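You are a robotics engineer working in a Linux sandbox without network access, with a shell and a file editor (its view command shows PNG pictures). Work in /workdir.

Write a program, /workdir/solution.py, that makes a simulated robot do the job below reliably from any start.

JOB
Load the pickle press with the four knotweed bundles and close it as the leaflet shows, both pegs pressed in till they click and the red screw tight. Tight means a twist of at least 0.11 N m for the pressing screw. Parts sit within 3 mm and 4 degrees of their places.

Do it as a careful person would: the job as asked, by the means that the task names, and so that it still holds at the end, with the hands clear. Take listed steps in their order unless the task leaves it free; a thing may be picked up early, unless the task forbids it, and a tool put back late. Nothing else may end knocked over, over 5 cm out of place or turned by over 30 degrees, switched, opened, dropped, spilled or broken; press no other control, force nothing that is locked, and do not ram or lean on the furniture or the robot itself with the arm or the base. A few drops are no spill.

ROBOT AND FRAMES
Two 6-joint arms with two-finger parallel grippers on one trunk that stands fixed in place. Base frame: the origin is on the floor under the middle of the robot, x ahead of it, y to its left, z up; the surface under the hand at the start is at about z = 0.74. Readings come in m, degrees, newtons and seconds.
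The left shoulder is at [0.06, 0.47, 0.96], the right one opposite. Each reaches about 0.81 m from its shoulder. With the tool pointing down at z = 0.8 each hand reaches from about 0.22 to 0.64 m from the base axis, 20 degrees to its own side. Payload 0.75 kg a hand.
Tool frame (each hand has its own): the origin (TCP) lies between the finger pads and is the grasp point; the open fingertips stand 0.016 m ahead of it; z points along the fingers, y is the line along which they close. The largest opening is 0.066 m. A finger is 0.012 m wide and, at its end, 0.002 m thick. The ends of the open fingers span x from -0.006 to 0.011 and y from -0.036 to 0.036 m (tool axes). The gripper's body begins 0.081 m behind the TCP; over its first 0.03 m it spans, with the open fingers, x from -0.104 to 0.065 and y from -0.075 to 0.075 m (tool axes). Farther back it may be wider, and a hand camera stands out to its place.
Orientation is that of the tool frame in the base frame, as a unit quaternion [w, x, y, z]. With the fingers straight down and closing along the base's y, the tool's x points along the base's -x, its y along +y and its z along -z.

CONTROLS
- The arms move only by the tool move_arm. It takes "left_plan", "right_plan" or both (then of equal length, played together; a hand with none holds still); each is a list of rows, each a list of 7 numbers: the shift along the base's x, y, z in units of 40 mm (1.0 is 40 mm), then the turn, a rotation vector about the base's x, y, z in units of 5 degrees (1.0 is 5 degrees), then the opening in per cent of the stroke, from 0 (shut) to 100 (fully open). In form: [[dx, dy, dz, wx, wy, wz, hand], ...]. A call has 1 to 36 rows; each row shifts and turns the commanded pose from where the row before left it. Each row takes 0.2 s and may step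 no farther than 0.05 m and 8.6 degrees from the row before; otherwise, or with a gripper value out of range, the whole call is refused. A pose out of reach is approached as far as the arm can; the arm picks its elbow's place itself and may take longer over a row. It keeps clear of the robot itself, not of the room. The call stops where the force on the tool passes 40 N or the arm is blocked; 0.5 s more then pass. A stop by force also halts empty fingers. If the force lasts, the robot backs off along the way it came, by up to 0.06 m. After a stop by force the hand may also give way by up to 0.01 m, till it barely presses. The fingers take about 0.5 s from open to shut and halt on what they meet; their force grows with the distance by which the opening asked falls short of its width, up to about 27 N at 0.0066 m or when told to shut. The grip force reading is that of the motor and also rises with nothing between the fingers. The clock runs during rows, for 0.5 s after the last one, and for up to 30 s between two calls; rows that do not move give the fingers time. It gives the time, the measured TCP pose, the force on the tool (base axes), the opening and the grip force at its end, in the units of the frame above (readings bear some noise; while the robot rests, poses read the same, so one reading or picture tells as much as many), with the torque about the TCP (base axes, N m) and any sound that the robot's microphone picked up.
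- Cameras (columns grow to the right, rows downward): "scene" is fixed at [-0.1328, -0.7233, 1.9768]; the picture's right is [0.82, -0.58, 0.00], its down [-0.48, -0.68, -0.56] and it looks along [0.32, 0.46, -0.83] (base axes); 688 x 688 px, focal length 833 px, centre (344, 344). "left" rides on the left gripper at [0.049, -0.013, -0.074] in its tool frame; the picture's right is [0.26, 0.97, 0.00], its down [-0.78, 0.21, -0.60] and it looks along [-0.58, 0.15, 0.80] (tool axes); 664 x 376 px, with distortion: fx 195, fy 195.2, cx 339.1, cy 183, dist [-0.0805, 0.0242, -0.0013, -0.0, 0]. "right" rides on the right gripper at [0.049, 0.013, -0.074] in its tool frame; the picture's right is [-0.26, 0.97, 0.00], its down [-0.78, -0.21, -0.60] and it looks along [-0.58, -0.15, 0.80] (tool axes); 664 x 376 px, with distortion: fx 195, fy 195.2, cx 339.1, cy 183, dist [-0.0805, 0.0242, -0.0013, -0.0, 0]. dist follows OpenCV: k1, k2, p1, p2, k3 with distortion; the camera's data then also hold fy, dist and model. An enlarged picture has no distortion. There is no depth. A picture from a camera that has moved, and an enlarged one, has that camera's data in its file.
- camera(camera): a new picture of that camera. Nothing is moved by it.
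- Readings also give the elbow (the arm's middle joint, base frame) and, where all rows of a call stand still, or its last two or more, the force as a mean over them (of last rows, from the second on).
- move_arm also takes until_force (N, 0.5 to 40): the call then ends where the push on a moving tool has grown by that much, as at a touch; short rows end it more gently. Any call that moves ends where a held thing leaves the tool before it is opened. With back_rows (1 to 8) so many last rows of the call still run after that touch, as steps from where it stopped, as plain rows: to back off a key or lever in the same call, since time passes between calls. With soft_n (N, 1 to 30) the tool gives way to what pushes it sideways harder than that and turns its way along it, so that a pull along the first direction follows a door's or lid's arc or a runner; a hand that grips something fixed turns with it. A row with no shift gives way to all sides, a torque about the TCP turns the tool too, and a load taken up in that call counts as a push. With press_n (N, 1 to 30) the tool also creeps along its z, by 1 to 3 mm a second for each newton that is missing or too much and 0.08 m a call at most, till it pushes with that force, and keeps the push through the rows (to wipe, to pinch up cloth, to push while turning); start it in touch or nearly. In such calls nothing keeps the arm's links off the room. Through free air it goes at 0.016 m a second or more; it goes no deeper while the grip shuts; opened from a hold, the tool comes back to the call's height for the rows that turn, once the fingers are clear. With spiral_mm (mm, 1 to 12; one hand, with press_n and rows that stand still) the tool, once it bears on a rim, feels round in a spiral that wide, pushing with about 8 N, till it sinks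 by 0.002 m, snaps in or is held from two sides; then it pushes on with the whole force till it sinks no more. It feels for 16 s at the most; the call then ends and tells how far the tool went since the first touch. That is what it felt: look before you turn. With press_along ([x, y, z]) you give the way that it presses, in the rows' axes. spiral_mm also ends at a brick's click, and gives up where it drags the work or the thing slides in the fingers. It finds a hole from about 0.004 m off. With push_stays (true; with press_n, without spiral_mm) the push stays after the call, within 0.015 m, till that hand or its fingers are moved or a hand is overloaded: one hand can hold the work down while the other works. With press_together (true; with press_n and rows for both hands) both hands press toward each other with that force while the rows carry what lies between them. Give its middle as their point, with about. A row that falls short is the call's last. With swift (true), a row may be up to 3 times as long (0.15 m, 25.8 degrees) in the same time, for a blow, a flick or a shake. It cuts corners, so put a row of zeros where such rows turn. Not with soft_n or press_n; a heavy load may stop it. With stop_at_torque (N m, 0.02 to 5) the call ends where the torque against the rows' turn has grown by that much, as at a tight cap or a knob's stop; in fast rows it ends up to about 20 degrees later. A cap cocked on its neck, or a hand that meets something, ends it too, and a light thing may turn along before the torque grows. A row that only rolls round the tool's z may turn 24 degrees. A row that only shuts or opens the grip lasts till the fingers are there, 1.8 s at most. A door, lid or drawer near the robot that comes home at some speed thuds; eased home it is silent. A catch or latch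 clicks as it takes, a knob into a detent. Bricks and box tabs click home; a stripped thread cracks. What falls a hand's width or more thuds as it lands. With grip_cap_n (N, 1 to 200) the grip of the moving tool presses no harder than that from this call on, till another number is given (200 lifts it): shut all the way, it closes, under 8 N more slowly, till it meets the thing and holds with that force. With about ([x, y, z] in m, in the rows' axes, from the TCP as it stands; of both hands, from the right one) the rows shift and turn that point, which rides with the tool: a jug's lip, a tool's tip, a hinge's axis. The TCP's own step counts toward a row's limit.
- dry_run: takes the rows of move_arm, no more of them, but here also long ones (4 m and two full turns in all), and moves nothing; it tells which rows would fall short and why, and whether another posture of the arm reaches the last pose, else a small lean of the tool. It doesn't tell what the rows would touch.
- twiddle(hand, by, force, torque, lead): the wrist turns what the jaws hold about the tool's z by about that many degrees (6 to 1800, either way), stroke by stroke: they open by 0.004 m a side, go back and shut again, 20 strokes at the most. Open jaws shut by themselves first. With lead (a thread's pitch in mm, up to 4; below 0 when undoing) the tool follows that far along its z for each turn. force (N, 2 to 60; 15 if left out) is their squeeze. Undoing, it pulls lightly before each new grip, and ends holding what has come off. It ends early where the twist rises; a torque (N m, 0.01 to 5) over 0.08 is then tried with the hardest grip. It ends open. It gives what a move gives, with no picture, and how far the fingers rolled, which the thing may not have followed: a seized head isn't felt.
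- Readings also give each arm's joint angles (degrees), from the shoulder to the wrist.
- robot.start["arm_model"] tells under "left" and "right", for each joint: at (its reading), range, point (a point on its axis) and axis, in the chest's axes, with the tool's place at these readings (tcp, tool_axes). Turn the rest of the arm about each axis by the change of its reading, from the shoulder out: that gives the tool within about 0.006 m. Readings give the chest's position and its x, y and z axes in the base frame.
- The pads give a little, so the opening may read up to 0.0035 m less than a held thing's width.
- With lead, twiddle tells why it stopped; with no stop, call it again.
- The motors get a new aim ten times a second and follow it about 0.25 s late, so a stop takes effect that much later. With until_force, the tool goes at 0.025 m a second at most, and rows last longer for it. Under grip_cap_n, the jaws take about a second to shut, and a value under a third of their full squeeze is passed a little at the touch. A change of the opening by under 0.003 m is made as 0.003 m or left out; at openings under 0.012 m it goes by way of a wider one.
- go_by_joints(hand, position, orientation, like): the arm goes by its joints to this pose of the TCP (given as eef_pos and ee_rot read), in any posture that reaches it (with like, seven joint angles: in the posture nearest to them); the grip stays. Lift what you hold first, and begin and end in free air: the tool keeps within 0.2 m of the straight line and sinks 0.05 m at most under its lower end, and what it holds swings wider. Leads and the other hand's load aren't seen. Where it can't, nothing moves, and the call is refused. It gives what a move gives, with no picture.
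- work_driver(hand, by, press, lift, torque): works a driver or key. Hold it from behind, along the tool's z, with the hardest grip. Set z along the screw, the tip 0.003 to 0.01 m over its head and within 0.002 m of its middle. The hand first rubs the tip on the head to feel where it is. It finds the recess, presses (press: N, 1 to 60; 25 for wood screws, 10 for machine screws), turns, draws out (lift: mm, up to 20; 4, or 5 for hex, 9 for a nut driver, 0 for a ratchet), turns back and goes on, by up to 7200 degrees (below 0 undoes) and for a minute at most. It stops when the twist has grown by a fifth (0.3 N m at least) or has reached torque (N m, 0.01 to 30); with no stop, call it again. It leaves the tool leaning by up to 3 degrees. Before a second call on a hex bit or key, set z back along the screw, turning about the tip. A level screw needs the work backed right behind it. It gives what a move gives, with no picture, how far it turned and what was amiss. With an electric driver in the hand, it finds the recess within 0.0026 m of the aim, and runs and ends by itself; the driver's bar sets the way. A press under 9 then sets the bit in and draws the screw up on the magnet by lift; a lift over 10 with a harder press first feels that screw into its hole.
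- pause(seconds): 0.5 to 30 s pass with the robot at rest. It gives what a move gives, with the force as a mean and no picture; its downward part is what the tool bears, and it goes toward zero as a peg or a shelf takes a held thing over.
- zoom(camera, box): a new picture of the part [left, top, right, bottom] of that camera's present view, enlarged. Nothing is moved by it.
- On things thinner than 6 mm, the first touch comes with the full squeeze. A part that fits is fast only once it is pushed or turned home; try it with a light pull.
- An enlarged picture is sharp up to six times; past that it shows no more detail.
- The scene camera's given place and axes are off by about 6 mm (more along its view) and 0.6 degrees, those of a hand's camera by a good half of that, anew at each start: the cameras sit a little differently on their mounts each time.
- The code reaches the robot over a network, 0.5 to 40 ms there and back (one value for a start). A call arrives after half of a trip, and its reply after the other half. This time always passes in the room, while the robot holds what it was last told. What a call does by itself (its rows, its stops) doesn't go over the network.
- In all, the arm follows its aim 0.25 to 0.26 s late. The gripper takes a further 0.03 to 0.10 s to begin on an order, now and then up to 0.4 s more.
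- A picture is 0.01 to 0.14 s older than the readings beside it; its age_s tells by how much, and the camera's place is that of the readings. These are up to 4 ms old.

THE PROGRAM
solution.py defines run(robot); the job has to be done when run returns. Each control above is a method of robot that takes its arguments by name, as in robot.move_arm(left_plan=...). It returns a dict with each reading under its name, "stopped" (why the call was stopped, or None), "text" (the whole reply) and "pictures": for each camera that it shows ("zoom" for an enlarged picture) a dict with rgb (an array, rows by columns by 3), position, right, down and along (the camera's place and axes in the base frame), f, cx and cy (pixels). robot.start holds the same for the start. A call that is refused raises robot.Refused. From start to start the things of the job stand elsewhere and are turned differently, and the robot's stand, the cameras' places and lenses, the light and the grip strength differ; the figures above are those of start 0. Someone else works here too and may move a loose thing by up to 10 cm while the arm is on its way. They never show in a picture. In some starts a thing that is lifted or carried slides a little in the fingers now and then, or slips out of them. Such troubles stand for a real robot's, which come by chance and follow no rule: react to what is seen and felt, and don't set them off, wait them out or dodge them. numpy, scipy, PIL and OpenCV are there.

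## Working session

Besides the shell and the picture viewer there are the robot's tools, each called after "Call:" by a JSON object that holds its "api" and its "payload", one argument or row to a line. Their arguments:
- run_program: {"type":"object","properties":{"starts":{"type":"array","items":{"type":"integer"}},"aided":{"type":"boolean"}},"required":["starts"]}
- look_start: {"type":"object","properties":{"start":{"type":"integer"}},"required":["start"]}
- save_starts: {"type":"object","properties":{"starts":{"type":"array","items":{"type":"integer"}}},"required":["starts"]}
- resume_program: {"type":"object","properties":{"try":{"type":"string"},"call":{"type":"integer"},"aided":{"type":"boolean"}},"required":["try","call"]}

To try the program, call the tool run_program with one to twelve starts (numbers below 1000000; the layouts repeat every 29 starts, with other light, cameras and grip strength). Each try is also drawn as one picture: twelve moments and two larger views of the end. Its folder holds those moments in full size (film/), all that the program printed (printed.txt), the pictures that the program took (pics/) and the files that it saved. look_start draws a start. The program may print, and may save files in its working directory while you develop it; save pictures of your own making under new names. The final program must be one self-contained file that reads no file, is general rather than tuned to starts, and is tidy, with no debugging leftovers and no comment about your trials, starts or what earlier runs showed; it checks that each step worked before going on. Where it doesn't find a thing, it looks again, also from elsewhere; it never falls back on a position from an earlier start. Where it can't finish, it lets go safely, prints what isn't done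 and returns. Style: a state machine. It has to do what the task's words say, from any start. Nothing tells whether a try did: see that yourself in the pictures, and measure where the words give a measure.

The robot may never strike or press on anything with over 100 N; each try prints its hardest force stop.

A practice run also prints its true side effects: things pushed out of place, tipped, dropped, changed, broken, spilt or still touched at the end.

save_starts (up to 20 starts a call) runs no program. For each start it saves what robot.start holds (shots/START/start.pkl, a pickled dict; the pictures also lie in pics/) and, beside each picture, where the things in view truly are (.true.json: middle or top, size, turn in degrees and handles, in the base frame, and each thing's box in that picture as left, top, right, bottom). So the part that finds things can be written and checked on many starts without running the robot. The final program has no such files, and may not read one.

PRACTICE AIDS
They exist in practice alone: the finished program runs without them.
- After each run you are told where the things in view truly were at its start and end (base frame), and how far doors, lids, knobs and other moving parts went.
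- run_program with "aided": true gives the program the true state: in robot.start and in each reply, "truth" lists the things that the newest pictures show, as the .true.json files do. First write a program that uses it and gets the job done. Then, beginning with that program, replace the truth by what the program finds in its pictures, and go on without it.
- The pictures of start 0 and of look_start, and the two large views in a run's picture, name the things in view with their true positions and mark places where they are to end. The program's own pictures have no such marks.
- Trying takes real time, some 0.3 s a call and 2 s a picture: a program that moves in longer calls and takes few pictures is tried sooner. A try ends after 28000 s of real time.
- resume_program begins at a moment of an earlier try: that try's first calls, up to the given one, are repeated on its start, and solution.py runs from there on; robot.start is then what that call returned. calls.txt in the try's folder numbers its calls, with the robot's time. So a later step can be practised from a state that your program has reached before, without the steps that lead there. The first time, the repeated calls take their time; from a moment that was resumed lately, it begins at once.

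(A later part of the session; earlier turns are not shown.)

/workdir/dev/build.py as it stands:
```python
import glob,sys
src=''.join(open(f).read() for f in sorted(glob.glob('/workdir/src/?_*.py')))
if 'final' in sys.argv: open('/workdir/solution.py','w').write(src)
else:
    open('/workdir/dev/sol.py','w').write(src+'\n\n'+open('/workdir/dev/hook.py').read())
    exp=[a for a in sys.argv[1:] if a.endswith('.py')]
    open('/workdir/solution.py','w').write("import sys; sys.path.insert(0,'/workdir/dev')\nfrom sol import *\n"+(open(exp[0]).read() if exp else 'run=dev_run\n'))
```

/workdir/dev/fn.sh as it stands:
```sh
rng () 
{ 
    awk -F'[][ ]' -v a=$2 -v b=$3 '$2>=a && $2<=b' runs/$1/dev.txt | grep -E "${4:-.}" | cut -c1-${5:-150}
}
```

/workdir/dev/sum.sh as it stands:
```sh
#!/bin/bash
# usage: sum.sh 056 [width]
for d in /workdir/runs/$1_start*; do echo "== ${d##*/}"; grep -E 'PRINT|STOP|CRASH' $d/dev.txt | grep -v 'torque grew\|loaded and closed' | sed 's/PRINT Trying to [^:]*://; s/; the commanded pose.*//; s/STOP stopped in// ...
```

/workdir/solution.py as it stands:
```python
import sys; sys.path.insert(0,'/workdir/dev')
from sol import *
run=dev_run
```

Call:
{"api": "run_program", "payload": {
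  "starts": [126,137,141,142,143,144,145,146,147,148],
  "aided": true
}}

```text
start 126: the program ran to its end; ended at 1635 s after 1212 calls; force stops 0; side effects: none; picture: runs/081_start126/film.png
truly, at the start (base frame, m): pickle press tub middle [0.458, -0.007, 0.773], turned -175.0 degrees; drain grid middle [0.461, 0.217, 0.761], turned -2.0 degrees; knotweed bundle middle [0.384, 0.342, 0.762], turned 0.0 degrees; knotweed bundle middle [0.438, 0.345, 0.762], turned -4.0 degrees; knotweed bundle middle [0.492, 0.339, 0.762], turned -1.0 degrees; knotweed bundle middle [0.611, 0.324, 0.754], turned -10.0 degrees; pressing plate middle [0.411, -0.163, 0.758], turned 4.0 degrees; pickle press lid middle [0.419, -0.283, 0.761], turned 4.0 degrees; locking peg middle [0.335, -0.518, 0.75], turned 83.0 degrees; locking peg middle [0.638, -0.266, 0.75], turned -149.0 degrees; pressing screw middle [0.411, -0.449, 0.753], turned 82.0 degrees; pickle press board middle [0.418, -0.267, 0.754], turned -86.0 degrees; knotweed bundle board middle [0.463, 0.279, 0.744], turned -92.0 degrees; pickle press leaflet middle [0.725, 0.01, 0.873], turned -90.0 degrees
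truly, at the end (base frame, m): pickle press tub middle [0.398, 0.083, 0.773], turned -178.0 degrees; drain grid middle [0.4, 0.081, 0.757], turned 2.0 degrees; knotweed bundle middle [0.458, 0.086, 0.762], turned -177.0 degrees; knotweed bundle middle [0.338, 0.08, 0.762], turned 3.0 degrees; knotweed bundle middle [0.426, 0.084, 0.762], turned 3.0 degrees; knotweed bundle middle [0.373, 0.083, 0.762], turned 2.0 degrees; pressing plate middle [0.398, 0.082, 0.786], turned 2.0 degrees; pickle press lid middle [0.399, 0.082, 0.813], turned 2.0 degrees; locking peg middle [0.494, 0.086, 0.811], turned -91.0 degrees; locking peg middle [0.302, 0.078, 0.811], turned -62.0 degrees; pressing screw middle [0.399, 0.082, 0.821], turned -173.0 degrees; pickle press board middle [0.418, -0.267, 0.754], turned -86.0 degrees
[735] Not done: a bundle lies in its bay, but could not be brought quite to its place.
[1212] The press is loaded and closed, both pegs have clicked and the screw is tight.

start 137: the program ran to its end; ended at 1258 s after 869 calls; force stops 0; side effects: none; picture: runs/081_start137/film.png
truly, at the start (base frame, m): pickle press tub middle [0.485, 0.041, 0.773], turned 144.0 degrees; drain grid middle [0.438, 0.232, 0.761], turned -16.0 degrees; knotweed bundle middle [0.358, 0.468, 0.76], turned 21.0 degrees; knotweed bundle middle [0.429, 0.395, 0.762], turned 1.0 degrees; knotweed bundle middle [0.483, 0.393, 0.762], turned 4.0 degrees; knotweed bundle middle [0.579, 0.432, 0.759], turned 40.0 degrees; pressing plate middle [0.46, -0.139, 0.758], turned 0.0 degrees; pickle press lid middle [0.46, -0.259, 0.761], turned 0.0 degrees; locking peg middle [0.575, -0.346, 0.758], turned 142.0 degrees; locking peg middle [0.612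, -0.226, 0.75], turned 90.0 degrees; pressing screw middle [0.433, -0.467, 0.753], turned 175.0 degrees; pickle press board middle [0.46, -0.243, 0.754], turned -90.0 degrees; knotweed bundle board middle [0.46, 0.331, 0.744], turned -87.0 degrees
truly, at the end (base frame, m): pickle press tub middle [0.354, 0.044, 0.773], turned 88.0 degrees; drain grid middle [0.354, 0.046, 0.757], turned 88.0 degrees; knotweed bundle middle [0.357, 0.105, 0.762], turned -94.0 degrees; knotweed bundle middle [0.352, -0.015, 0.762], turned 89.0 degrees; knotweed bundle middle [0.353, 0.022, 0.762], turned -91.0 degrees; pressing plate middle [0.353, 0.043, 0.786], turned -92.0 degrees; pickle press lid middle [0.354, 0.045, 0.813], turned 88.0 degrees; locking peg middle [0.357, 0.14, 0.811], turned -122.0 degrees; locking peg middle [0.35, -0.052, 0.811], turned -88.0 degrees; pressing screw middle [0.354, 0.045, 0.821], turned 119.0 degrees; pickle press board middle [0.46, -0.243, 0.754], turned -90.0 degrees
[869] The press is loaded and closed, both pegs have clicked and the screw is tight.

start 141: the program ran to its end; ended at 1277 s after 905 calls; force stops 0; side effects: none; picture: runs/081_start141/film.png
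truly, at the start (base frame, m): pickle press tub middle [0.4, 0.111, 0.773], turned -58.0 degrees; drain grid middle [0.41, 0.316, 0.761], turned 0.0 degrees; knotweed bundle middle [0.449, 0.577, 0.754], turned -84.0 degrees; knotweed bundle middle [0.369, 0.408, 0.762], turned 97.0 degrees; knotweed bundle middle [0.453, 0.435, 0.762], turned 5.0 degrees; knotweed bundle middle [0.558, 0.479, 0.758], turned -124.0 degrees; pressing plate middle [0.346, -0.083, 0.758], turned -1.0 degrees; pickle press lid middle [0.391, -0.204, 0.761], turned 0.0 degrees; locking peg middle [0.477, -0.323, 0.758], turned 95.0 degrees; locking peg middle [0.3, -0.385, 0.75], turned 168.0 degrees; pressing screw middle [0.655, -0.278, 0.753], turned 82.0 degrees; pickle press board middle [0.391, -0.188, 0.754], turned -90.0 degrees; knotweed bundle board middle [0.41, 0.378, 0.744], turned -90.0 degrees; pickle press leaflet middle [0.68, 0.09, 0.873], turned -93.0 degrees
truly, at the end (base frame, m): pickle press tub middle [0.4, 0.103, 0.773], turned -61.0 degrees; drain grid middle [0.4, 0.102, 0.757], turned 119.0 degrees; knotweed bundle middle [0.411, 0.083, 0.762], turned 119.0 degrees; knotweed bundle middle [0.429, 0.052, 0.762], turned -61.0 degrees; knotweed bundle middle [0.389, 0.123, 0.762], turned -60.0 degrees; knotweed bundle middle [0.371, 0.155, 0.762], turned -60.0 degrees; pressing plate middle [0.4, 0.105, 0.786], turned -61.0 degrees; pickle press lid middle [0.401, 0.103, 0.813], turned -61.0 degrees; locking peg middle [0.447, 0.019, 0.811], turned -161.0 degrees; locking peg middle [0.353, 0.187, 0.811], turned -105.0 degrees; pressing screw middle [0.401, 0.103, 0.821], turned 119.0 degrees; pickle press board middle [0.391, -0.188, 0.754], turned -90.0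 degrees; knotweed bundle board middle [0.41, 0.378, 0.744], turned -90.0 degrees
[905] The press is loaded and closed, both pegs have clicked and the screw is tight.

start 142: the program ran to its end; ended at 1162 s after 811 calls; force stops 0; side effects: none; picture: runs/081_start142/film.png
truly, at the start (base frame, m): pickle press tub middle [0.403, 0.098, 0.773], turned 1.0 degrees; drain grid middle [0.388, 0.262, 0.761], turned -37.0 degrees; knotweed bundle middle [0.338, 0.438, 0.762], turned 2.0 degrees; knotweed bundle middle [0.392, 0.443, 0.762], turned -2.0 degrees; knotweed bundle middle [0.446, 0.438, 0.762], turned 1.0 degrees; knotweed bundle middle [0.552, 0.509, 0.754], turned 37.0 degrees; pressing plate middle [0.388, -0.089, 0.758], turned -1.0 degrees; pickle press lid middle [0.386, -0.209, 0.761], turned -1.0 degrees; locking peg middle [0.562, -0.251, 0.75], turned 54.0 degrees; locking peg middle [0.614, -0.155, 0.75], turned 168.0 degrees; pressing screw middle [0.421, -0.432, 0.753], turned -166.0 degrees; pickle press board middle [0.386, -0.193, 0.754], turned -91.0 degrees; knotweed bundle board middle [0.419, 0.378, 0.744], turned -90.0 degrees; pickle press leaflet middle [0.681, 0.105, 0.873], turned -95.0 degrees
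truly, at the end (base frame, m): pickle press tub middle [0.345, 0.051, 0.773], turned -3.0 degrees; drain grid middle [0.346, 0.05, 0.757], turned -3.0 degrees; knotweed bundle middle [0.406, 0.047, 0.762], turned 177.0 degrees; knotweed bundle middle [0.284, 0.056, 0.762], turned -3.0 degrees; knotweed bundle middle [0.367, 0.051, 0.762], turned 177.0 degrees; knotweed bundle middle [0.321, 0.053, 0.762], turned -3.0 degrees; pressing plate middle [0.345, 0.053, 0.786], turned -3.0 degrees; pickle press lid middle [0.346, 0.051, 0.813], turned 177.0 degrees; locking peg middle [0.441, 0.046, 0.811], turned -91.0 degrees; locking peg middle [0.249, 0.056, 0.811], turned -74.0 degrees; pressing screw middle [0.346, 0.051, 0.821], turned 118.0 degrees; pickle press board middle [0.386, -0.193, 0.754], turned -91.0 degrees; knotweed bundle board middle [0.419, 0.378, 0.744], turned -90.0 degrees
[811] The press is loaded and closed, both pegs have clicked and the screw is tight.

start 143: the program ran to its end; ended at 1187 s after 849 calls; force stops 0; side effects: none; picture: runs/081_start143/film.png
truly, at the start (base frame, m): pickle press tub middle [0.419, 0.112, 0.773], turned -95.0 degrees; drain grid middle [0.484, 0.292, 0.761], turned 178.0 degrees; knotweed bundle middle [0.322, 0.514, 0.76], turned -168.0 degrees; knotweed bundle middle [0.383, 0.443, 0.762], turned -2.0 degrees; knotweed bundle middle [0.437, 0.439, 0.762], turned 1.0 degrees; knotweed bundle middle [0.64, 0.524, 0.754], turned 68.0 degrees; pressing plate middle [0.372, -0.08, 0.758], turned 2.0 degrees; pickle press lid middle [0.376, -0.2, 0.761], turned 2.0 degrees; locking peg middle [0.492, -0.421, 0.75], turned -23.0 degrees; locking peg middle [0.668, -0.151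, 0.75], turned -125.0 degrees; pressing screw middle [0.326, -0.424, 0.753], turned 119.0 degrees; pickle press board middle [0.375, -0.184, 0.754], turned -88.0 degrees; knotweed bundle board middle [0.41, 0.378, 0.744], turned -90.0 degrees; pickle press leaflet middle [0.681, 0.153, 0.873], turned -90.0 degrees
truly, at the end (base frame, m): pickle press tub middle [0.336, 0.07, 0.773], turned 177.0 degrees; drain grid middle [0.334, 0.069, 0.757], turned 177.0 degrees; knotweed bundle middle [0.398, 0.067, 0.762], turned -2.0 degrees; knotweed bundle middle [0.277, 0.074, 0.762], turned -2.0 degrees; knotweed bundle middle [0.358, 0.07, 0.762], turned 177.0 degrees; knotweed bundle middle [0.313, 0.072, 0.762], turned -3.0 degrees; pressing plate middle [0.336, 0.071, 0.786], turned -3.0 degrees; pickle press lid middle [0.337, 0.07, 0.813], turned -4.0 degrees; locking peg middle [0.432, 0.065, 0.811], turned -101.0 degrees; locking peg middle [0.24, 0.076, 0.811], turned -31.0 degrees; pressing screw middle [0.337, 0.07, 0.821], turned 119.0 degrees; pickle press board middle [0.375, -0.184, 0.754], turned -88.0 degrees; knotweed bundle board middle [0.41, 0.378, 0.744], turned -90.0 degrees
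[849] The press is loaded and closed, both pegs have clicked and the screw is tight.

start 144: the program ran to its end; ended at 1045 s after 712 calls; force stops 0; side effects: none; picture: runs/081_start144/film.png
truly, at the start (base frame, m): pickle press tub middle [0.472, 0.084, 0.773], turned 177.0 degrees; drain grid middle [0.475, 0.267, 0.761], turned 0.0 degrees; knotweed bundle middle [0.394, 0.389, 0.762], turned 2.0 degrees; knotweed bundle middle [0.448, 0.394, 0.762], turned -2.0 degrees; knotweed bundle middle [0.502, 0.39, 0.762], turned 1.0 degrees; knotweed bundle middle [0.598, 0.371, 0.76], turned -73.0 degrees; pressing plate middle [0.524, -0.464, 0.755], turned 41.0 degrees; pickle press lid middle [0.46, -0.259, 0.761], turned 0.0 degrees; locking peg middle [0.56, -0.014, 0.75], turned -78.0 degrees; locking peg middle [0.622, -0.313, 0.75], turned -31.0 degrees; pressing screw middle [0.319, -0.46, 0.753], turned 51.0 degrees; knotweed bundle board middle [0.475, 0.329, 0.744], turned -90.0 degrees; pickle press board middle [0.46, -0.243, 0.754], turned -90.0 degrees
truly, at the end (base frame, m): pickle press tub middle [0.367, 0.044, 0.773], turned 92.0 degrees; drain grid middle [0.367, 0.044, 0.757], turned 92.0 degrees; knotweed bundle middle [0.366, 0.103, 0.762], turned -88.0 degrees; knotweed bundle middle [0.37, -0.018, 0.762], turned 93.0 degrees; knotweed bundle middle [0.367, 0.067, 0.762], turned 92.0 degrees; knotweed bundle middle [0.369, 0.02, 0.762], turned -87.0 degrees; pressing plate middle [0.367, 0.043, 0.786], turned -88.0 degrees; pickle press lid middle [0.367, 0.043, 0.813], turned 92.0 degrees; locking peg middle [0.371, -0.052, 0.811], turned -179.0 degrees; locking peg middle [0.363, 0.14, 0.812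], turned -144.0 degrees; pressing screw middle [0.367, 0.043, 0.821], turned 107.0 degrees
[712] The press is loaded and closed, both pegs have clicked and the screw is tight.

start 145: the program ran to its end; ended at 1355 s after 907 calls; force stops 0; side effects: none; picture: runs/081_start145/film.png
truly, at the start (base frame, m): pickle press tub middle [0.45, 0.019, 0.773], turned -97.0 degrees; drain grid middle [0.41, 0.216, 0.761], turned 0.0 degrees; knotweed bundle middle [0.353, 0.436, 0.754], turned 104.0 degrees; knotweed bundle middle [0.383, 0.343, 0.762], turned -2.0 degrees; knotweed bundle middle [0.437, 0.339, 0.762], turned 1.0 degrees; knotweed bundle middle [0.602, 0.385, 0.754], turned -86.0 degrees; pressing plate middle [0.424, -0.165, 0.758], turned 1.0 degrees; pickle press lid middle [0.394, -0.314, 0.761], turned 1.0 degrees; locking peg middle [0.408, -0.535, 0.75], turned -67.0 degrees; locking peg middle [0.577, -0.457, 0.75], turned 62.0 degrees; pressing screw middle [0.674, -0.298, 0.753], turned 145.0 degrees; knotweed bundle board middle [0.41, 0.278, 0.744], turned -90.0 degrees; pickle press board middle [0.394, -0.298, 0.754], turned -89.0 degrees; pickle press leaflet middle [0.677, -0.011, 0.873], turned -87.0 degrees
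truly, at the end (base frame, m): pickle press tub middle [0.348, 0.051, 0.773], turned 176.0 degrees; drain grid middle [0.348, 0.051, 0.757], turned 176.0 degrees; knotweed bundle middle [0.289, 0.055, 0.762], turned 177.0 degrees; knotweed bundle middle [0.407, 0.046, 0.762], turned 176.0 degrees; knotweed bundle middle [0.37, 0.05, 0.762], turned 177.0 degrees; knotweed bundle middle [0.325, 0.052, 0.762], turned 176.0 degrees; pressing plate middle [0.348, 0.052, 0.786], turned -4.0 degrees; pickle press lid middle [0.348, 0.051, 0.813], turned 175.0 degrees; locking peg middle [0.252, 0.057, 0.811], turned 178.0 degrees; locking peg middle [0.444, 0.044, 0.811], turned -78.0 degrees; pressing screw middle [0.348, 0.051, 0.821], turned -169.0 degrees; pickle press board middle [0.394, -0.298, 0.754], turned -89.0 degrees; knotweed bundle board middle [0.41, 0.278, 0.744], turned -90.0 degrees
[907] The press is loaded and closed, both pegs have clicked and the screw is tight.

start 146: the program ran to its end; ended at 1463 s after 1051 calls; force stops 0; side effects: none; picture: runs/081_start146/film.png
truly, at the start (base frame, m): pickle press tub middle [0.404, -0.026, 0.773], turned -180.0 degrees; drain grid middle [0.378, 0.15, 0.76], turned 117.0 degrees; knotweed bundle middle [0.518, 0.332, 0.759], turned -79.0 degrees; knotweed bundle middle [0.363, 0.35, 0.762], turned 0.0 degrees; knotweed bundle middle [0.417, 0.347, 0.762], turned 3.0 degrees; knotweed bundle middle [0.547, 0.179, 0.754], turned -165.0 degrees; pressing plate middle [0.41, -0.189, 0.758], turned 0.0 degrees; pickle press lid middle [0.41, -0.309, 0.761], turned 0.0 degrees; locking peg middle [0.622, -0.484, 0.75], turned 127.0 degrees; locking peg middle [0.477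, -0.515, 0.75], turned 159.0 degrees; pressing screw middle [0.449, -0.441, 0.761], turned -88.0 degrees; pickle press board middle [0.41, -0.293, 0.754], turned -90.0 degrees; knotweed bundle board middle [0.392, 0.286, 0.744], turned -88.0 degrees; pickle press leaflet middle [0.682, 0.005, 0.873], turned -84.0 degrees
truly, at the end (base frame, m): pickle press tub middle [0.292, 0.041, 0.773], turned 96.0 degrees; drain grid middle [0.291, 0.041, 0.757], turned 95.0 degrees; knotweed bundle middle [0.297, -0.019, 0.762], turned -84.0 degrees; knotweed bundle middle [0.288, 0.101, 0.762], turned -85.0 degrees; knotweed bundle middle [0.294, 0.017, 0.762], turned -84.0 degrees; knotweed bundle middle [0.289, 0.063, 0.762], turned 96.0 degrees; pressing plate middle [0.292, 0.042, 0.786], turned -84.0 degrees; pickle press lid middle [0.292, 0.041, 0.813], turned -85.0 degrees; locking peg middle [0.282, 0.136, 0.811], turned -59.0 degrees; locking peg middle [0.301, -0.055, 0.811], turned -70.0 degrees; pressing screw middle [0.292, 0.041, 0.821], turned -160.0 degrees; knotweed bundle board middle [0.392, 0.286, 0.744], turned -88.0 degrees; pickle press board middle [0.41, -0.293, 0.754], turned -90.0 degrees
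[1051] The press is loaded and closed, both pegs have clicked and the screw is tight.

start 147: the program ran to its end; ended at 1365 s after 945 calls; force stops 0; side effects: none; picture: runs/081_start147/film.png
truly, at the start (base frame, m): pickle press tub middle [0.407, 0.12, 0.773], turned -167.0 degrees; drain grid middle [0.401, 0.317, 0.761], turned -3.0 degrees; knotweed bundle middle [0.265, 0.496, 0.754], turned -4.0 degrees; knotweed bundle middle [0.381, 0.446, 0.762], turned -5.0 degrees; knotweed bundle middle [0.434, 0.439, 0.762], turned -2.0 degrees; knotweed bundle middle [0.499, 0.471, 0.762], turned -31.0 degrees; pressing plate middle [0.368, -0.062, 0.758], turned 6.0 degrees; pickle press lid middle [0.381, -0.181, 0.761], turned 6.0 degrees; locking peg middle [0.324, -0.315, 0.758], turned 15.0 degrees; locking peg middle [0.483, -0.433, 0.75], turned -67.0 degrees; pressing screw middle [0.337, -0.394, 0.753], turned 48.0 degrees; pickle press board middle [0.379, -0.165, 0.754], turned -84.0 degrees; knotweed bundle board middle [0.404, 0.379, 0.744], turned -93.0 degrees; pickle press leaflet middle [0.682, 0.163, 0.873], turned -92.0 degrees
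truly, at the end (base frame, m): pickle press tub middle [0.41, 0.109, 0.773], turned -163.0 degrees; drain grid middle [0.41, 0.109, 0.757], turned -163.0 degrees; knotweed bundle middle [0.465, 0.127, 0.762], turned -162.0 degrees; knotweed bundle middle [0.352, 0.093, 0.762], turned 18.0 degrees; knotweed bundle middle [0.387, 0.104, 0.762], turned 18.0 degrees; knotweed bundle middle [0.43, 0.116, 0.762], turned 17.0 degrees; pressing plate middle [0.409, 0.11, 0.786], turned 17.0 degrees; pickle press lid middle [0.41, 0.109, 0.813], turned 17.0 degrees; locking peg middle [0.318, 0.08, 0.811], turned -60.0 degrees; pressing screw middle [0.41, 0.109, 0.821], turned 120.0 degrees; pickle press board middle [0.38, -0.165, 0.754], turned -84.0 degrees; knotweed bundle board middle [0.404, 0.379, 0.744], turned -93.0 degrees
[945] The press is loaded and closed, both pegs have clicked and the screw is tight.

start 148: the program ran to its end; ended at 1219 s after 870 calls; force stops 0; side effects: none; picture: runs/081_start148/film.png
truly, at the start (base frame, m): pickle press tub middle [0.464, 0.107, 0.773], turned 6.0 degrees; drain grid middle [0.47, 0.318, 0.761], turned -94.0 degrees; knotweed bundle middle [0.329, 0.24, 0.754], turned 157.0 degrees; knotweed bundle middle [0.433, 0.493, 0.762], turned -2.0 degrees; knotweed bundle middle [0.487, 0.489, 0.762], turned 1.0 degrees; knotweed bundle middle [0.587, 0.434, 0.759], turned 66.0 degrees; pressing plate middle [0.476, -0.034, 0.758], turned 2.0 degrees; pickle press lid middle [0.479, -0.154, 0.761], turned 2.0 degrees; locking peg middle [0.318, -0.257, 0.75], turned 142.0 degrees; locking peg middle [0.488, -0.246, 0.758], turned -48.0 degrees; pressing screw middle [0.599, -0.35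, 0.753], turned 112.0 degrees; pickle press board middle [0.479, -0.138, 0.754], turned -88.0 degrees; knotweed bundle board middle [0.46, 0.428, 0.744], turned -90.0 degrees
truly, at the end (base frame, m): pickle press tub middle [0.416, 0.103, 0.773], turned -21.0 degrees; drain grid middle [0.415, 0.104, 0.757], turned -21.0 degrees; knotweed bundle middle [0.473, 0.082, 0.762], turned -20.0 degrees; knotweed bundle middle [0.361, 0.125, 0.762], turned -21.0 degrees; knotweed bundle middle [0.437, 0.095, 0.762], turned 160.0 degrees; knotweed bundle middle [0.394, 0.112, 0.762], turned -20.0 degrees; pressing plate middle [0.416, 0.105, 0.786], turned -21.0 degrees; pickle press lid middle [0.416, 0.102, 0.813], turned -21.0 degrees; locking peg middle [0.506, 0.068, 0.811], turned -111.0 degrees; locking peg middle [0.326, 0.137, 0.811], turned -74.0 degrees; pressing screw middle [0.416, 0.102, 0.821], turned 174.0 degrees
[870] The press is loaded and closed, both pegs have clicked and the screw is tight.
```

```bash
cd /workdir; python3 dev/build.py final; cp solution.py dev/final_v5.py; dev/sum.sh 081 | cut -c1-200; . dev/fn.sh; rng 081_start126 200 740 'PRINT|REVIEW|TOOK|SITE|LAID|EFFORTS' 150
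```

```text
== 081_start126
[153 166]  not found: screw
[177 213]  row 9 (left hand): the held thing left the tool
[178 214]  the tub slipped out of the fingers
[332 398]  the bundle does not sit in its place
[386 458]  the bundle does not come to its place
[457 526]  the bundle does not sit in its place
[584 687]  the bundle does not sit in its place
[692 821]  the bundle does not sit in its place
[699 835]  no hand can straighten the bundle
[705 849]  no hand can straighten the bundle
[711 864]  no hand can straighten the bundle
[717 877]  no hand can straighten the bundle
[723 891]  no hand can straighten the bundle
[729 904]  no hand can straighten the bundle
[735 917] PRINT Not done: a bundle lies in its bay, but could not be brought quite to its place.
G(1.9 -2.1 4 y0 t0) B(60.1 0.9 22 y1 t0) B(-60.1 -0.9 22 y1 t0) B(28.0 0.0 22 y1 t57) B(-25.0 0.9 22 y0 t0) 
== 081_start137
[254 348]  the bundle does not sit in its place
[584 802]  row 6 (right hand): the held thing left the tool
[585 803]  the lid slipped out of the fingers
[741 1040]  the screw is not where it was
G(2.0 0.1 4 y0 t0) B(61.1 -0.9 22 y-2 t0) B(-59.0 -0.1 22 y1 t0) B(25.0 0.9 22 y0 t0) B(-22.0 0.2 22 y1 t0) 
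== 081_start141
[222 279]  the bundle does not sit in its place
[353 437]  the bundle does not sit in its place
[541 700]  the tub is not to be seen
G(-0.9 0.5 4 y0 t0) B(-22.8 0.1 22 y0 t0) B(-58.7 -0.6 22 y0 t0) B(22.8 -0.1 22 y1 t0) B(59.5 0.2 22 y1 t0) 
== 081_start142
[430 576]  the plate caught on the tub
G(1.1 -0.9 4 y0 t0) B(61.1 -0.8 22 y0 t0) B(-61.2 1.8 22 y0 t0) B(22.0 1.2 22 y0 t0) B(-24.1 0.7 22 y0 t57) 
== 081_start143
[238 298]  the bundle does not sit in its place
[304 380]  the bundle does not sit in its place
[462 590]  the bundle does not sit in its place
G(-1.9 -1.1 4 y0 t0) B(62.1 0.2 22 y1 t0) B(-59.1 0.9 22 y1 t0) B(22.0 1.2 22 y0 t0) B(-23.1 0.8 22 y0 t0) 
== 081_start144
G(0.0 0.0 4 y0 t0) B(59.0 -1.1 22 y0 t0) B(-62.1 -0.8 22 y1 t0) B(23.0 -0.8 22 y0 t0) B(-24.1 -1.2 22 y1 t0) 
== 081_start145
[70 109]  the fingers met something on the way to the tub
[448 640]  the plate caught on the tub
[517 722]  row 6 (right hand): the held thing left the tool
[518 723]  the lid slipped out of the fingers
G(0.0 0.0 4 y0 t0) B(-59.1 -0.1 22 y1 t0) B(59.2 -0.9 22 y0 t0) B(22.0 0.5 22 y1 t0) B(-23.0 -0.6 22 y0 t0) 
== 081_start146
[244 331]  the grid caught on the tub
[373 464]  the bundle does not sit in its place
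G(-0.1 -1.0 4 y-1 t0) B(60.2 -1.3 22 y0 t57) B(-60.1 2.3 22 y-1 t0) B(24.1 -0.5 22 y0 t0) B(-22.2 -0.7 22 y0 t123) 
== 081_start147
[209 275]  the bundle does not sit in its place
[284 361]  the bundle is not where it was
[500 639]  the plate does not come to its place
[537 709]  row 8 (left hand): the held thing left the tool
[538 710]  the plate slipped out of the fingers
G(0.0 0.0 4 y0 t0) B(57.9 1.1 22 y1 t123) B(-60.1 1.7 22 y1 t0) B(-23.5 1.9 22 y1 t0) B(21.2 0.8 22 y0 t0) 
== 081_start148
[554 722]  the lid did not sink into the tub
[650 870]  the peg is not where it was
G(-1.3 0.6 4 y0 t0) B(60.7 0.8 22 y1 t0) B(-59.2 0.8 22 y0 t0) B(22.5 0.1 22 y1 t0) B(-23.8 0.5 22 y1 t0) 
[205 259] TOOK grid left yaw lean roll -90 9 0 cost 0.7
[261 319] LAID [0. 0. 7.] grasp [ 0.1 -2.4 29. ]
[268 321] REVIEW True grid [-0.3 -0.7  4.1] yaw -0.2 tilt 0.1 TRUE [-1.  0.  4.] yaw 0 tilt 0
[283 349] TOOK bundle left yaw lean roll 90 0 -23 cost 3.5
[325 396] LAID [56.6  0.  32.7] grasp [5.4 2.3 9.9]
[332 398] REVIEW False bundle [55.8 -0.4 21.7] yaw -0.8 tilt 0.3 TRUE [55. -1. 22.] yaw 0 tilt 0
[332 398] PRINT Trying to lay the four bundles on the grid: the bundle does not sit in its place
[339 409] REVIEW False bundle [55.5 -0.5 21.7] yaw -0.5 tilt 0.2 TRUE [55. -1. 22.] yaw 0 tilt 0
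[353 433] TOOK bundle left yaw lean roll 90 0 -23 cost 12.9
[386 458] PRINT Trying to lay the four bundles on the grid: the bundle does not come to its place
[450 525] LAID [58.3  0.  32.7] grasp [ 9.7  3.2 17.1]
[457 526] REVIEW False bundle [57.7 -0.7 21.5] yaw 0.3 tilt 0.2 TRUE [58. -1. 22.] yaw 1 tilt 0
[457 526] PRINT Trying to lay the four bundles on the grid: the bundle does not sit in its place
[465 544] REVIEW False bundle [57.8 -1.5 21.6] yaw 1.1 tilt 0.1 TRUE [58. -1. 22.] yaw 1 tilt 0
[480 573] TOOK bundle left yaw lean roll 90 0 -23 cost 13.6
[499 591] LAID [58.3  0.  32.7] grasp [ 8.9  4.4 16.2]
[506 593] REVIEW True bundle [58.8  0.9 21.4] yaw 0.2 tilt 0.2 TRUE [60.1  0.9 22. ] yaw 2 tilt 0
[522 631] TOOK bundle left yaw lean roll -90 0 -23 cost 4.4
[579 685] LAID [-58.3   0.   32.7] grasp [-6.8 -1.4 12.3]
[584 687] REVIEW False bundle [-58.9  -1.8  21.8] yaw 1.0 tilt 0.3 TRUE [-59.1  -1.9  22. ] yaw 1 tilt 0
[584 687] PRINT Trying to lay the four bundles on the grid: the bundle does not sit in its place
[590 699] REVIEW False bundle [-58.7  -1.3  21.7] yaw 1.0 tilt 0.1 TRUE [-59.1  -1.9  22. ] yaw 1 tilt 0
[605 728] TOOK bundle left yaw lean roll -90 8 -23 cost 12.5
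[642 764] LAID [-58.3   0.   32.7] grasp [-8.5 -4.6 15.1]
[647 765] REVIEW True bundle [-60.2  -0.9  21.9] yaw 0.8 tilt 0.4 TRUE [-61.    0.1  22. ] yaw 1 tilt 0
[662 792] TOOK bundle left yaw lean roll 90 0 0 cost 1.5
[687 820] LAID [23.   0.  42.7] grasp [0.  3.7 9.8]
[692 821] REVIEW False bundle [27.8 -0.3 21.9] yaw 0.9 tilt 0.1 TRUE [28.  0. 22.] yaw 1 tilt 57
[692 821] PRINT Trying to lay the four bundles on the grid: the bundle does not sit in its place
[699 835] REVIEW False bundle [27.9 -0.2 21.7] yaw 1.0 tilt 0.1 TRUE [28.  0. 22.] yaw 1 tilt 57
[699 835] PRINT Trying to lay the four bundles on the grid: no hand can straighten the bundle
[705 849] REVIEW False bundle [30.4  0.2 22. ] yaw 1.2 tilt 0.1 TRUE [28.  0. 22.] yaw 1 tilt 57
[705 849] PRINT Trying to lay the four bundles on the grid: no hand can straighten the bundle
[711 864] REVIEW False bundle [28.1 -0.3 21.7] yaw 1.5 tilt 0.2 TRUE [28.  0. 22.] yaw 1 tilt 57
[711 864] PRINT Trying to lay the four bundles on the grid: no hand can straighten the bundle
[717 877] REVIEW False bundle [28.3  0.  21.7] yaw 1.3 tilt 0.2 TRUE [28.  0. 22.] yaw 1 tilt 57
[717 877] PRINT Trying to lay the four bundles on the grid: no hand can straighten the bundle
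[723 891] REVIEW False bundle [28.2  0.2 21.7] yaw 0.7 tilt 0.1 TRUE [28.  0. 22.] yaw 1 tilt 57
[723 891] PRINT Trying to lay the four bundles on the grid: no hand can straighten the bundle
[729 904] REVIEW False bundle [28.7 -0.2 21.7] yaw 0.2 tilt 0.3 TRUE [28.  0. 22.] yaw 1 tilt 57
[729 904] PRINT Trying to lay the four bundles on the grid: no hand can straighten the bundle
[735 917] REVIEW False bundle [28.1 -0.3 21.7] yaw 1.5 tilt 0.2 TRUE [28.  0. 22.] yaw 1 tilt 57
[735 917] PRINT Not done: a bundle lies in its bay, but could not be brought quite to its place.
```

```bash
cd /workdir; cat src/g_planner.py; grep -n -B1 -A12 "^BUNDLE =\|^def bundle\|^GRID =" src/b_shapes.py | head -90
```

```text
# ---------------------------------------------------------------- grasps and ways

DOWN = spin(Y, 180)


class Grasp:
    """A way to hold a shape: the tool's pose in the shape's frame, the width held and the opening to come with.

    The fingers pinch at spot (mm), back mm from their tips. They start out pointing down on the resting shape
    and closing along y; yaw turns them, roll tips them sideways and lean swings them about their closing line.
    snap is the roll that is added as the shape turns its faces to the closing fingers, askew the yaw that is undone.
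    freed is the opening with which to let go, if less than that to come with.
    cost tells how ill the grasp suits fitting the thing into the press.
    """

    def __init__(self, spot, back, width, opening, yaw=0, lean=0, roll=0, snap=0, freed=np.inf, askew=0, cost=0.0,
                 rest=np.eye(4)):
        def tool(turned_by, rolled_by):
            return (pose(rest[:3, :3].T) @ shift(*spot) @ spin(UP, turned_by) @ DOWN @ spin(X, rolled_by)
                    @ spin(Y, lean) @ shift(-2.6, 0, back - 16))

        self.tool = tool(yaw + askew, roll)
        self.snap = self.tool @ inverse(tool(yaw, roll + snap))
        self.width, self.opening, self.freed = width * MM, opening * MM, min(freed, opening) * MM
        self.askew, self.cost = abs(askew), cost

    def narrowed(self):
        """This grasp for tight places: less wide open and less deep."""
        other = copy(self)
        other.tool, other.opening = backed(self.tool, 1.5), min(self.opening, self.width + 4.5 * MM)
        other.freed = min(self.freed, other.opening)
        return other


def flat_grasps(spot, back, width, opening, yaws):
    return [Grasp(spot, back, width, opening, yaw, lean) for yaw in yaws for lean in range(-45, 46, 9)]


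def knob_grasps(height, width):
    """On a round knob. With the fingers closing lengthwise the camera sees both ends of the tub."""
    return [Grasp((0, 0, height), 6, width, width + 18, yaw, lean, cost=1.5 * np.cos(np.radians(yaw)) ** 2)
            for yaw in range(0, 360, 30) for lean in range(-45, 46, 9)]


def bundle_grasps(back, play, surcharge=0):
    """Across the middle, tipped sideways onto the flats; or upright, in the middle or off it."""
    grasps = []
    for yaw in (90, -90):
        for lean in range(-48, 49, 8):
            cost = surcharge + (lean / 14) ** 2
            grasps += [Grasp((0, 0, 0), back, 27.3, 27.3 + play, yaw, lean, 23 * side, 6 * side, 31.5, cost=cost + 1)
                       for side in (-1, 1)]
            grasps += [Grasp((0, y, 0), max(back + 1, 3), 29, 29 + 1.5 * play, yaw, lean, freed=34,
                             cost=cost + abs(y) / 30) for y in (-30, 0, 30)]
    return grasps


def lying_grasps(spot, back, width, opening, yaw, leans=range(-48, 49, 8), rolls=(0,), askews=(0,), fitting=False):
    """On a lying peg or screw, both ways round. One for fitting leans over the head and has the camera on the stem."""
    return [Grasp(spot, back, width, opening, yaw + flip, lean * way, roll, askew=askew, rest=PEG.rest,
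                  cost=((lean - 38) / 20) ** 2 if fitting and way == 1 and lean >= 16 else np.inf)
            for flip, way in ((0, 1), (180, -1)) for lean in leans for roll in rolls for askew in askews]


def far_grasps(spots, back, width, opening, yaws, askews=(0,), rolls=(0,)):
    """For things that are out of the other grasps' reach: leaning far over, and maybe not square to the thing."""
    return [Grasp(spot, back, width, opening, yaw, lean, roll, askew=askew)
            for spot in spots for yaw in yaws for askew in askews for roll in rolls for lean in FAR_LEANS]


def fingertip_grasps(shape, leans, rest):
    """The shut fingertips on top of a shape."""
    top = (shape.points @ rest[2, :3]).max() / MM
    return [Grasp((0, 0, top), 0, 0, 0, yaw, lean, rest=rest) for yaw in range(0, 360, 30) for lean in leans]


FAR_LEANS, ASKEWS = range(-54, 55, 9), range(-45, 46, 15)
GRASPS = {
    TUB: [grasp for y in (-52, 52) for grasp in flat_grasps((0, y, 58), 12, 4, 26, (0, 180))],
    GRID: flat_grasps((0, 0, 19), 8, 12, 32, (90, -90)),
    PLATE: knob_grasps(14.5, 28),
    LID: knob_grasps(19.5, 38),
    LIDDED_TUB: knob_grasps(80, 38),
    BUNDLE: bundle_grasps(4, 8),
    PEG: (lying_grasps((0, -1.5, 0), 4, 20, 33, -90, rolls=(-18, 0, 18), fitting=True)
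          + lying_grasps((0, 7.9, 0), 4, 30.8, 43, 0)
          + lying_grasps((0, 16, 0), 3.5, 8.9, 19, -90, range(-48, 1, 8))),
    SCREW: (lying_grasps((0, -0.6, 0), 5, 56, 66, -90, fitting=True)
            + lying_grasps((0, 15.3, 0), 5, 48.6, 62, 0)
            + lying_grasps((0, 24, 0), 5, 14.4, 27, -90, range(-48, 17, 8))
            + lying_grasps((21.5, -0.6, 0), 5, 15.8, 29, 0, range(0, 49, 8))
            + lying_grasps((-21.5, -0.6, 0), 5, 15.8, 29, 180, range(0, 49, 8))),
}
BAY_GRASPS = bundle_grasps(0, 4.5) + bundle_grasps(0, 2.5, 3)
RESCUE_GRASPS = {
    TUB: [grasp for x in (-82, 82) for y in (-32, 32) for grasp in flat_grasps((x, y, 58), 12, 4, 26, (90, -90))],
    GRID: flat_grasps((0, 0, 19), 8, 40, 56, (0, 180)),
    PLATE: far_grasps([(0, 0, 14.5)], 6, 28, 46, range(0, 360, 30)),
    LID: far_grasps([(0, 0, 19.5)], 6, 38, 56, range(0, 360, 30)),
    BUNDLE: (far_grasps([(0, y, 0) for y in (-28, 0, 28)], 5, 29, 62, (90, -90), (-40, -20, 0, 20, 40))
             + far_grasps([(0, y, 0) for y in (-28, 0, 28)], 3, 27.3, 37, (90, -90), rolls=(-33, 33))),
    PEG: (lying_grasps((0, 0, 0), 4, 20, 40, -90, FAR_LEANS, askews=ASKEWS)
          + lying_grasps((0, 7.9, 0), 4, 30.8, 48, 0, FAR_LEANS, askews=ASKEWS[1:-1])),
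    SCREW: (lying_grasps((0, 26, 0), 5, 14.4, 34, -90, FAR_LEANS[:7], askews=ASKEWS)
            + lying_grasps((0, -0.6, 0), 5, 56, 66, -90, FAR_LEANS, askews=(-10, 0, 10))
            + lying_grasps((21.5, -0.6, 0), 5, 15.8, 36, 0, FAR_LEANS[6:], askews=ASKEWS[1:-1])
            + lying_grasps((-21.5, -0.6, 0), 5, 15.8, 36, 180, FAR_LEANS[6:], askews=ASKEWS[1:-1])),
}
HAND_POINTS = np.vstack([lattice(piece, 22 * MM) for piece in HAND_BODY])
BODY_MARGIN = 5 * MM
OVERLAP = 1.5 * MM  # by how much the fingers may seem to cut into a thing, since its boxes are a little too big


@lru_cache(maxsize=256)
def finger_points(opening):
    pieces = [piece.reshape(2, 2, 2, 3).swapaxes(0, 2) for piece in fingers(opening, (0, 24))]
    coarse = [piece.reshape(2, 2, 2, 3) for piece in fingers(opening, (24, 56))] + finger_roots(opening)
    return np.vstack([lattice(piece, 6 * MM) for piece in pieces] + [lattice(piece, 12 * MM) for piece in coarse])


def stalk_distance(at, points):
    """Distance from points to a bundle."""
    x, y, z = abs(apply(inverse(at), points)).T
    return np.max([np.maximum(0.866 * x + 0.5 * z, z) - 13.7 * MM, np.hypot(x, z) - 15 * MM, y - 45 * MM], axis=0)


class Room:
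    """What the hands have to keep clear of: the table and some shapes at their poses."""

    def __init__(self, obstacles):
        self.obstacles = obstacles

    def distance(self, points):
        """The least distance of each set of points (the last but one axis) from anything."""
        nearest = points[..., 2] - TABLE
        for shape, at in self.obstacles:
            close = norm(points - at[:3, 3]) < shape.radius + 0.04
            if close.any():
                found = (stalk_distance(at, points[close]) if shape is BUNDLE
                         else box_distance(at, shape.boxes, points[close]))
                nearest[close] = np.minimum(nearest[close], found)
        return nearest.min(-1)

    def leeway(self, points):
        """The least distance of each set of points from anything but the boards' decks, as seen from above."""
        corner, cell = np.array([-0.2, -1.0]), 2 * MM
        plan = np.ones((1000, 700), np.uint8)
        for shape, at in self.obstacles:
            for piece in shape.blocks[shape in BOARDS:]:
                cv2.fillConvexPoly(plan, cv2.convexHull(np.int32((apply(at, piece)[:, :2] - corner) / cell)), 0)
        x, y = np.moveaxis(np.int32((points[..., :2] - corner) / cell), -1, 0)
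        return cell * cv2.distanceTransform(plan, cv2.DIST_L2, 5)[y, x].min(-1)

    def clearance(self, tools, opening, load=np.zeros((0, 3))):
        """The least gap at each of some tool poses; load holds the points of a held thing in the tool frame."""
        points = np.vstack([finger_points(opening), load])
        gaps = np.minimum(self.distance(apply(tools, points)), self.distance(apply(tools, HAND_POINTS)) - BODY_MARGIN)
        for shape, at in self.obstacles:
            close = (gaps < 15 * MM) & (norm(tools[:, :3, 3] - at[:3, 3]) < shape.radius + 0.08)
            if shape in (TUB, GRID) and close.any():
                brims = (apply(at, shape.brims) - tools[close, None, :3, 3]) @ tools[close, :3, :3]
                found = finger_distance(brims, opening)
                if shape is TUB:
                    bulk = hand_shape(opening).boxes[:len(HAND_BODY) + 2]
                    found = np.minimum(found, box_distance(np.eye(4), bulk, brims) - 0.7 * BODY_MARGIN)
                gaps[close] = np.minimum(gaps[close], found.min(1))
        return gaps


def strain(hand, tools, lift=30, stretch=0):
    """How awkward some tool poses and the ways to them are for an arm; infinite where it cannot do them.

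    stretch is how many degrees nearer than usual the joints may come to their stops.
    """
    postures = hand.arm.postures(hand.as_read(np.stack([tools, backed(tools, 45), raised(tools, lift)])))
    slack = hand.arm.slack(postures).min(0)
    swing = np.nan_to_num(np.ptp(postures, axis=0).max(-1), nan=99)
    bend = np.nan_to_num(postures[..., 2].min(0))
    cost = (3 * np.exp(-np.maximum(slack, -stretch) / 8) + 8 * np.exp(-bend / 18)
            + (angle_between(tools[..., :3, 2], -UP) / 45) ** 2)
    return np.where((slack > -stretch) & (swing < 45), cost, np.inf)


def crowding(gaps):
    return np.where(gaps > -OVERLAP, 2 * np.exp(-np.maximum(gaps, -2 * MM) / (2.5 * MM)), np.inf)


def pick_cost(room, tool, grasp):
    """How crowded the open fingers would be; infinite if they would close on something else too."""
    gaps = room.clearance(np.array([backed(tool, mm) for mm in (0, 10, 25)]), grasp.opening)
    closing = range(int(grasp.width / MM) + 3, int((grasp.opening - 2 * max(gaps[0], 0)) / MM) - 1, 3)
    if gaps.min() > -OVERLAP and any(room.clearance(tool[None], mm * MM)[0] < -OVERLAP for mm in closing):
        return np.inf
    return crowding(gaps.min())


def place_cost(room, tool, grasp):
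    held = room.clearance(np.array([raised(tool, mm) for mm in (0, 15, 35)]), grasp.width)
    freed = room.clearance(np.array([backed(tool, mm) for mm in (0, 12, 30)]), grasp.freed)
    return 2.5 * crowding(min(held.min(), freed.min()))


class Goals:
    """Poses at one of which a thing is to be put, coming down from lift (mm) above, with a surcharge for each.

    tipping is the surcharge for fingers that close along the vertical instead of the level.
    pushed says that the arm will be aimed past the goal, which the robot does not allow close to its own body.
    """

    def __init__(self, poses, lift=32, surcharges=0, tipping=0, pushed=False):
        self.poses, self.lift, self.surcharges, self.tipping, self.pushed = poses, lift, surcharges, tipping, pushed


class Plan:
    """One hand takes a thing with a grasp and puts it at one of some goals, given by its index."""

    def __init__(self, hand, grasp, choice, cost):
        self.hand, self.grasp, self.choice, self.cost = hand, grasp, choice, cost


def cheapest(bounds, extra, limit=400):
    """The index with the least sum of a cheap bound and a dear extra cost, and that sum."""
    best, least = None, np.inf
    for flat in np.argsort(bounds, axis=None)[:limit]:
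        index = np.unravel_index(flat, bounds.shape)
        if not bounds[index] < least - 0.1:
            break
        cost = bounds[index] + extra(*index)
        if cost < least:
            best, least = index, cost
    return best, least


class Planner:
    """Weighs the ways to move a shape about a room. Tables of costs have a row per hand and a column per grasp."""

    def __init__(self, room, hands, grasps, stretch=0):
        self.room, self.hands, self.grasps, self.stretch = room, hands, grasps, stretch
        self.tools = np.array([grasp.tool for grasp in grasps])
        self.misfits = np.array([grasp.cost for grasp in grasps])

    def strains(self, poses, lift=30):
        return np.array([strain(hand, poses[..., None, :, :] @ self.tools, lift, self.stretch) for hand in self.hands])

    def pick_cost(self, at, g):
        return pick_cost(self.room, at @ self.tools[g], self.grasps[g])

    def place_cost(self, at, g):
        return place_cost(self.room, at @ self.tools[g], self.grasps[g])

    def takes(self, thing):
        """The costs of taking a thing from where it lies; grasps like those that missed it cost more."""
        costs = self.strains(thing.pose)
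        for g in np.flatnonzero(np.isfinite(costs).any(0)):
            costs[:, g] += self.pick_cost(thing.pose, g)
        for hand, missed in thing.misses:
            apart = np.array([gap(missed, thing.pose @ tool) for tool in self.tools]) / [20 * MM, 25]
            costs[self.hands.index(hand)] += 3 * np.exp(-norm(apart) ** 2) + 0.5 * (apart[:, 0] < 2)
        return costs

    def handiest(self, thing):
        """The plan that just gets at a thing most easily."""
        costs = self.takes(thing) + [grasp.askew / 12 + min(grasp.cost, 3) / 2 for grasp in self.grasps]
        h, g = np.unravel_index(costs.argmin(), costs.shape)
        return Plan(self.hands[h], self.grasps[g], None, costs[h, g])

    def puts(self, goals):
        """The least costs of putting it at one of the goals, and which goal that is."""
        tipped = abs(goals.poses[:, 2, :3] @ self.tools[:, :3, 1].T)
        bounds = (self.strains(goals.poses, goals.lift) + self.misfits + np.reshape(goals.surcharges, (-1, 1))
                  + goals.tipping * np.maximum(tipped - 0.15, 0))
        if goals.pushed:
            points = apply(goals.poses[:, None] @ self.tools, HAND_POINTS)
            bounds += 5 * np.clip(1 - Room([(ROBOT_BODY, np.eye(4))]).distance(points) / (32 * MM), 0, 1)
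        costs = np.full((len(self.hands), len(self.grasps)), np.inf)
        choices = np.zeros(costs.shape, int)
        crowded = lru_cache(maxsize=None)(lambda goal, g: self.place_cost(goals.poses[goal], g))
        for h, g in np.ndindex(costs.shape):
            index, costs[h, g] = cheapest(bounds[h, :, g], lambda goal: crowded(goal, g))
            choices[h, g] = index[0] if index else 0
        return costs, choices

    def direct(self, takes, puts):
        costs = takes + puts[0]
        h, g = np.unravel_index(costs.argmin(), costs.shape)
        return Plan(self.hands[h], self.grasps[g], puts[1][h, g], costs[h, g])

    def relay(self, takes, puts, stages, stranded):
        """The plan to set the shape down at a stage from which it goes on best, or else at the least stranded cost."""
        strains, legs = self.strains(stages), {}
        bounds = (strains + takes[:, None]).min((0, 2)) + np.minimum((strains + puts[0][:, None]).min((0, 2)), stranded)

        def excess(s):
            legs[s], first = cheapest(strains[:, s] + takes, lambda _, g: self.place_cost(stages[s], g), 12)
            second = cheapest(strains[:, s] + puts[0], lambda _, g: self.pick_cost(stages[s], g), 12)[1]
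            return first + min(second, stranded[s]) - bounds[s]

        index, cost = cheapest(bounds, excess, 60)
        if index is None:
            return Plan(None, None, None, np.inf)
        h, g = legs[index[0]]
        return Plan(self.hands[h], self.grasps[g], index[0], cost)


def free_way(room, hand, target):
    """Postures that lead a hand to a target pose clear of everything, as low as that allows."""
    arm, load = hand.arm, hand.load_points()
    start, goal = arm.goal, arm.postures(hand.as_read(target))
    if arm.slack(goal) < -5:
        raise Setback(f"the {arm.side} arm cannot reach there")
    ends = arm.poses(np.array([start, goal]))
    opening = max(arm.width, arm.opening)
    gaps = room.clearance(np.array([hand.true(end) for end in ends]), opening, load)
    inward = unit((arm.shoulder - ends[:, :3, 3]) * [1, 1, 0])
    detours = product((0, 0.06, -0.06), (0, 0.025, 0.05, 0.09, 0.15), (0, 0.06, 0.14, -0.05))
    narrow = []
    for side, lift, pull in [(0, None, 0), *detours]:
        corners = [start, goal]
        if side and narrow:
            break
        if lift is not None:
            rise = ends[:, 2, 3].max() + lift - ends[:, 2, 3]
            corners[1:1] = arm.postures(moved(ends, rise[:, None] * UP + pull * inward + side * np.cross(UP, inward)))
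            if arm.slack(np.array(corners[1:3])).min() < -5:
                continue
        path = np.vstack([np.linspace(a, b, int((abs(b - a) * [3, 3, 2, 1, 1, 0.7]).max() / 7) + 2)
                          for a, b in zip(corners, corners[1:])])
        tools = arm.poses(path)
        needed = (gaps - 2 * MM + 0.25 * norm(tools[:, None, :3, 3] - ends[:, :3, 3])).min(1)
        needed = np.minimum(needed, 30 * MM if hand.load else 20 * MM)
        found = room.clearance(np.array([hand.true(tool) for tool in tools]), opening, load)
        if (found >= needed).all():
            return corners[1:]
        if (found >= np.minimum(needed, np.clip(gaps.min() - 2 * MM, 4 * MM, 10 * MM))).all():
            narrow.append((np.maximum(needed - found, 0).sum(), corners[1:]))
    if not narrow:
        raise Setback(f"the {arm.side} hand has no free way")
    return min(narrow, key=lambda way: way[0])[1]
132-            unseen=tub_walls((0, 61)) + [block(84, 54, (0, 4))], lit=tub_walls((65.9, 66)) + lugs((65.9, 66)))
133:GRID = Shape(WHITE, [block(78, 48, (0, 4)), block(6, 20, (4, 26))], marks=slots(),
134-             unseen=[block((40, 43), 45, (4, 12)), block((-43, -40), 45, (4, 12))],
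135-             lit=[block(78, 48, (3.9, 4)), block(6, 20, (4, 26))])
136-PLATE = Shape(WHITE, [block(78, 48, (0, 4.5)), rod(14, (4.5, 21))], marks=knob_top(),
137-              lit=[block(78, 48, (4.4, 4.5)), rod(14, (4.5, 21))])
138-LID = Shape(GREEN, [block(84, 54, (5.5, 10)), block(108, 16, (5.5, 10)), rod(19, (10, 26))],
139-            [ring(5.1, 10, x) for x in (-LUG, LUG)] + [ring(8.2, 26)])
140-LID_SEAT = shift(z=60.5)
141-LIDDED_TUB = Shape(GREEN, [apply(LID_SEAT, piece) for piece in LID.solids],
142-                   [apply(LID_SEAT, hole) for hole in LID.holes], unseen=[block(84, 54, (0, 66))] + lugs((52.5, 66)))
143:BUNDLE = Shape([STALK, GREEN, 0.4 * WHITE], stalks(), marks=ties(), ink=GREEN, rest=shift(z=13.66),
144-               grain=0.55, fair=0.75, ragged=0.045)
145-PEG = Shape([WHITE, GREEN, -0.4 * WHITE],
146-            [bevelled_rod(10.05, (-7.5, 7.5), 0.6), bevelled_rod(4.45, (-23.3, -6), 1.1)],
147-            rest=shift(z=10) @ spin(X, 90), period=360, grain=0.25, fair=0.75, glance=[3 * WHITE, -1.5 * WHITE])
148-SCREW = Shape(RED, [bevelled_rod(12.8, (-9, 9), 0.6), rounded((28, 7, 7.9), 3.8) + 0.6 * MM * UP,
149-                    bevelled_rod(7.2, (-39.6, -7), 1.3)],
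150-              rest=shift(z=13) @ spin(X, 90), period=360, grain=0.4, fair=0.8)
151-BUNDLE_BOARD = Shape(WOOD, [block(125, 110, (0, 8))], grain=0.8, fair=0.8)
152-SOCKETS = ((-82, 9.5, 4.8, 23), (-26, 9.5, 4.8, 23), (57, 14, 8.3, 28))
153-PRESS_BOARD = Shape(WOOD, [block(160, 115, (0, 8))], [ring(bore, top, 123, y) for y, _, bore, top in SOCKETS],
154-                    period=360, unseen=[rod(radius, (8, top), 123, y) for y, radius, _, top in SOCKETS],
155-                    grain=0.8, fair=0.8)
```

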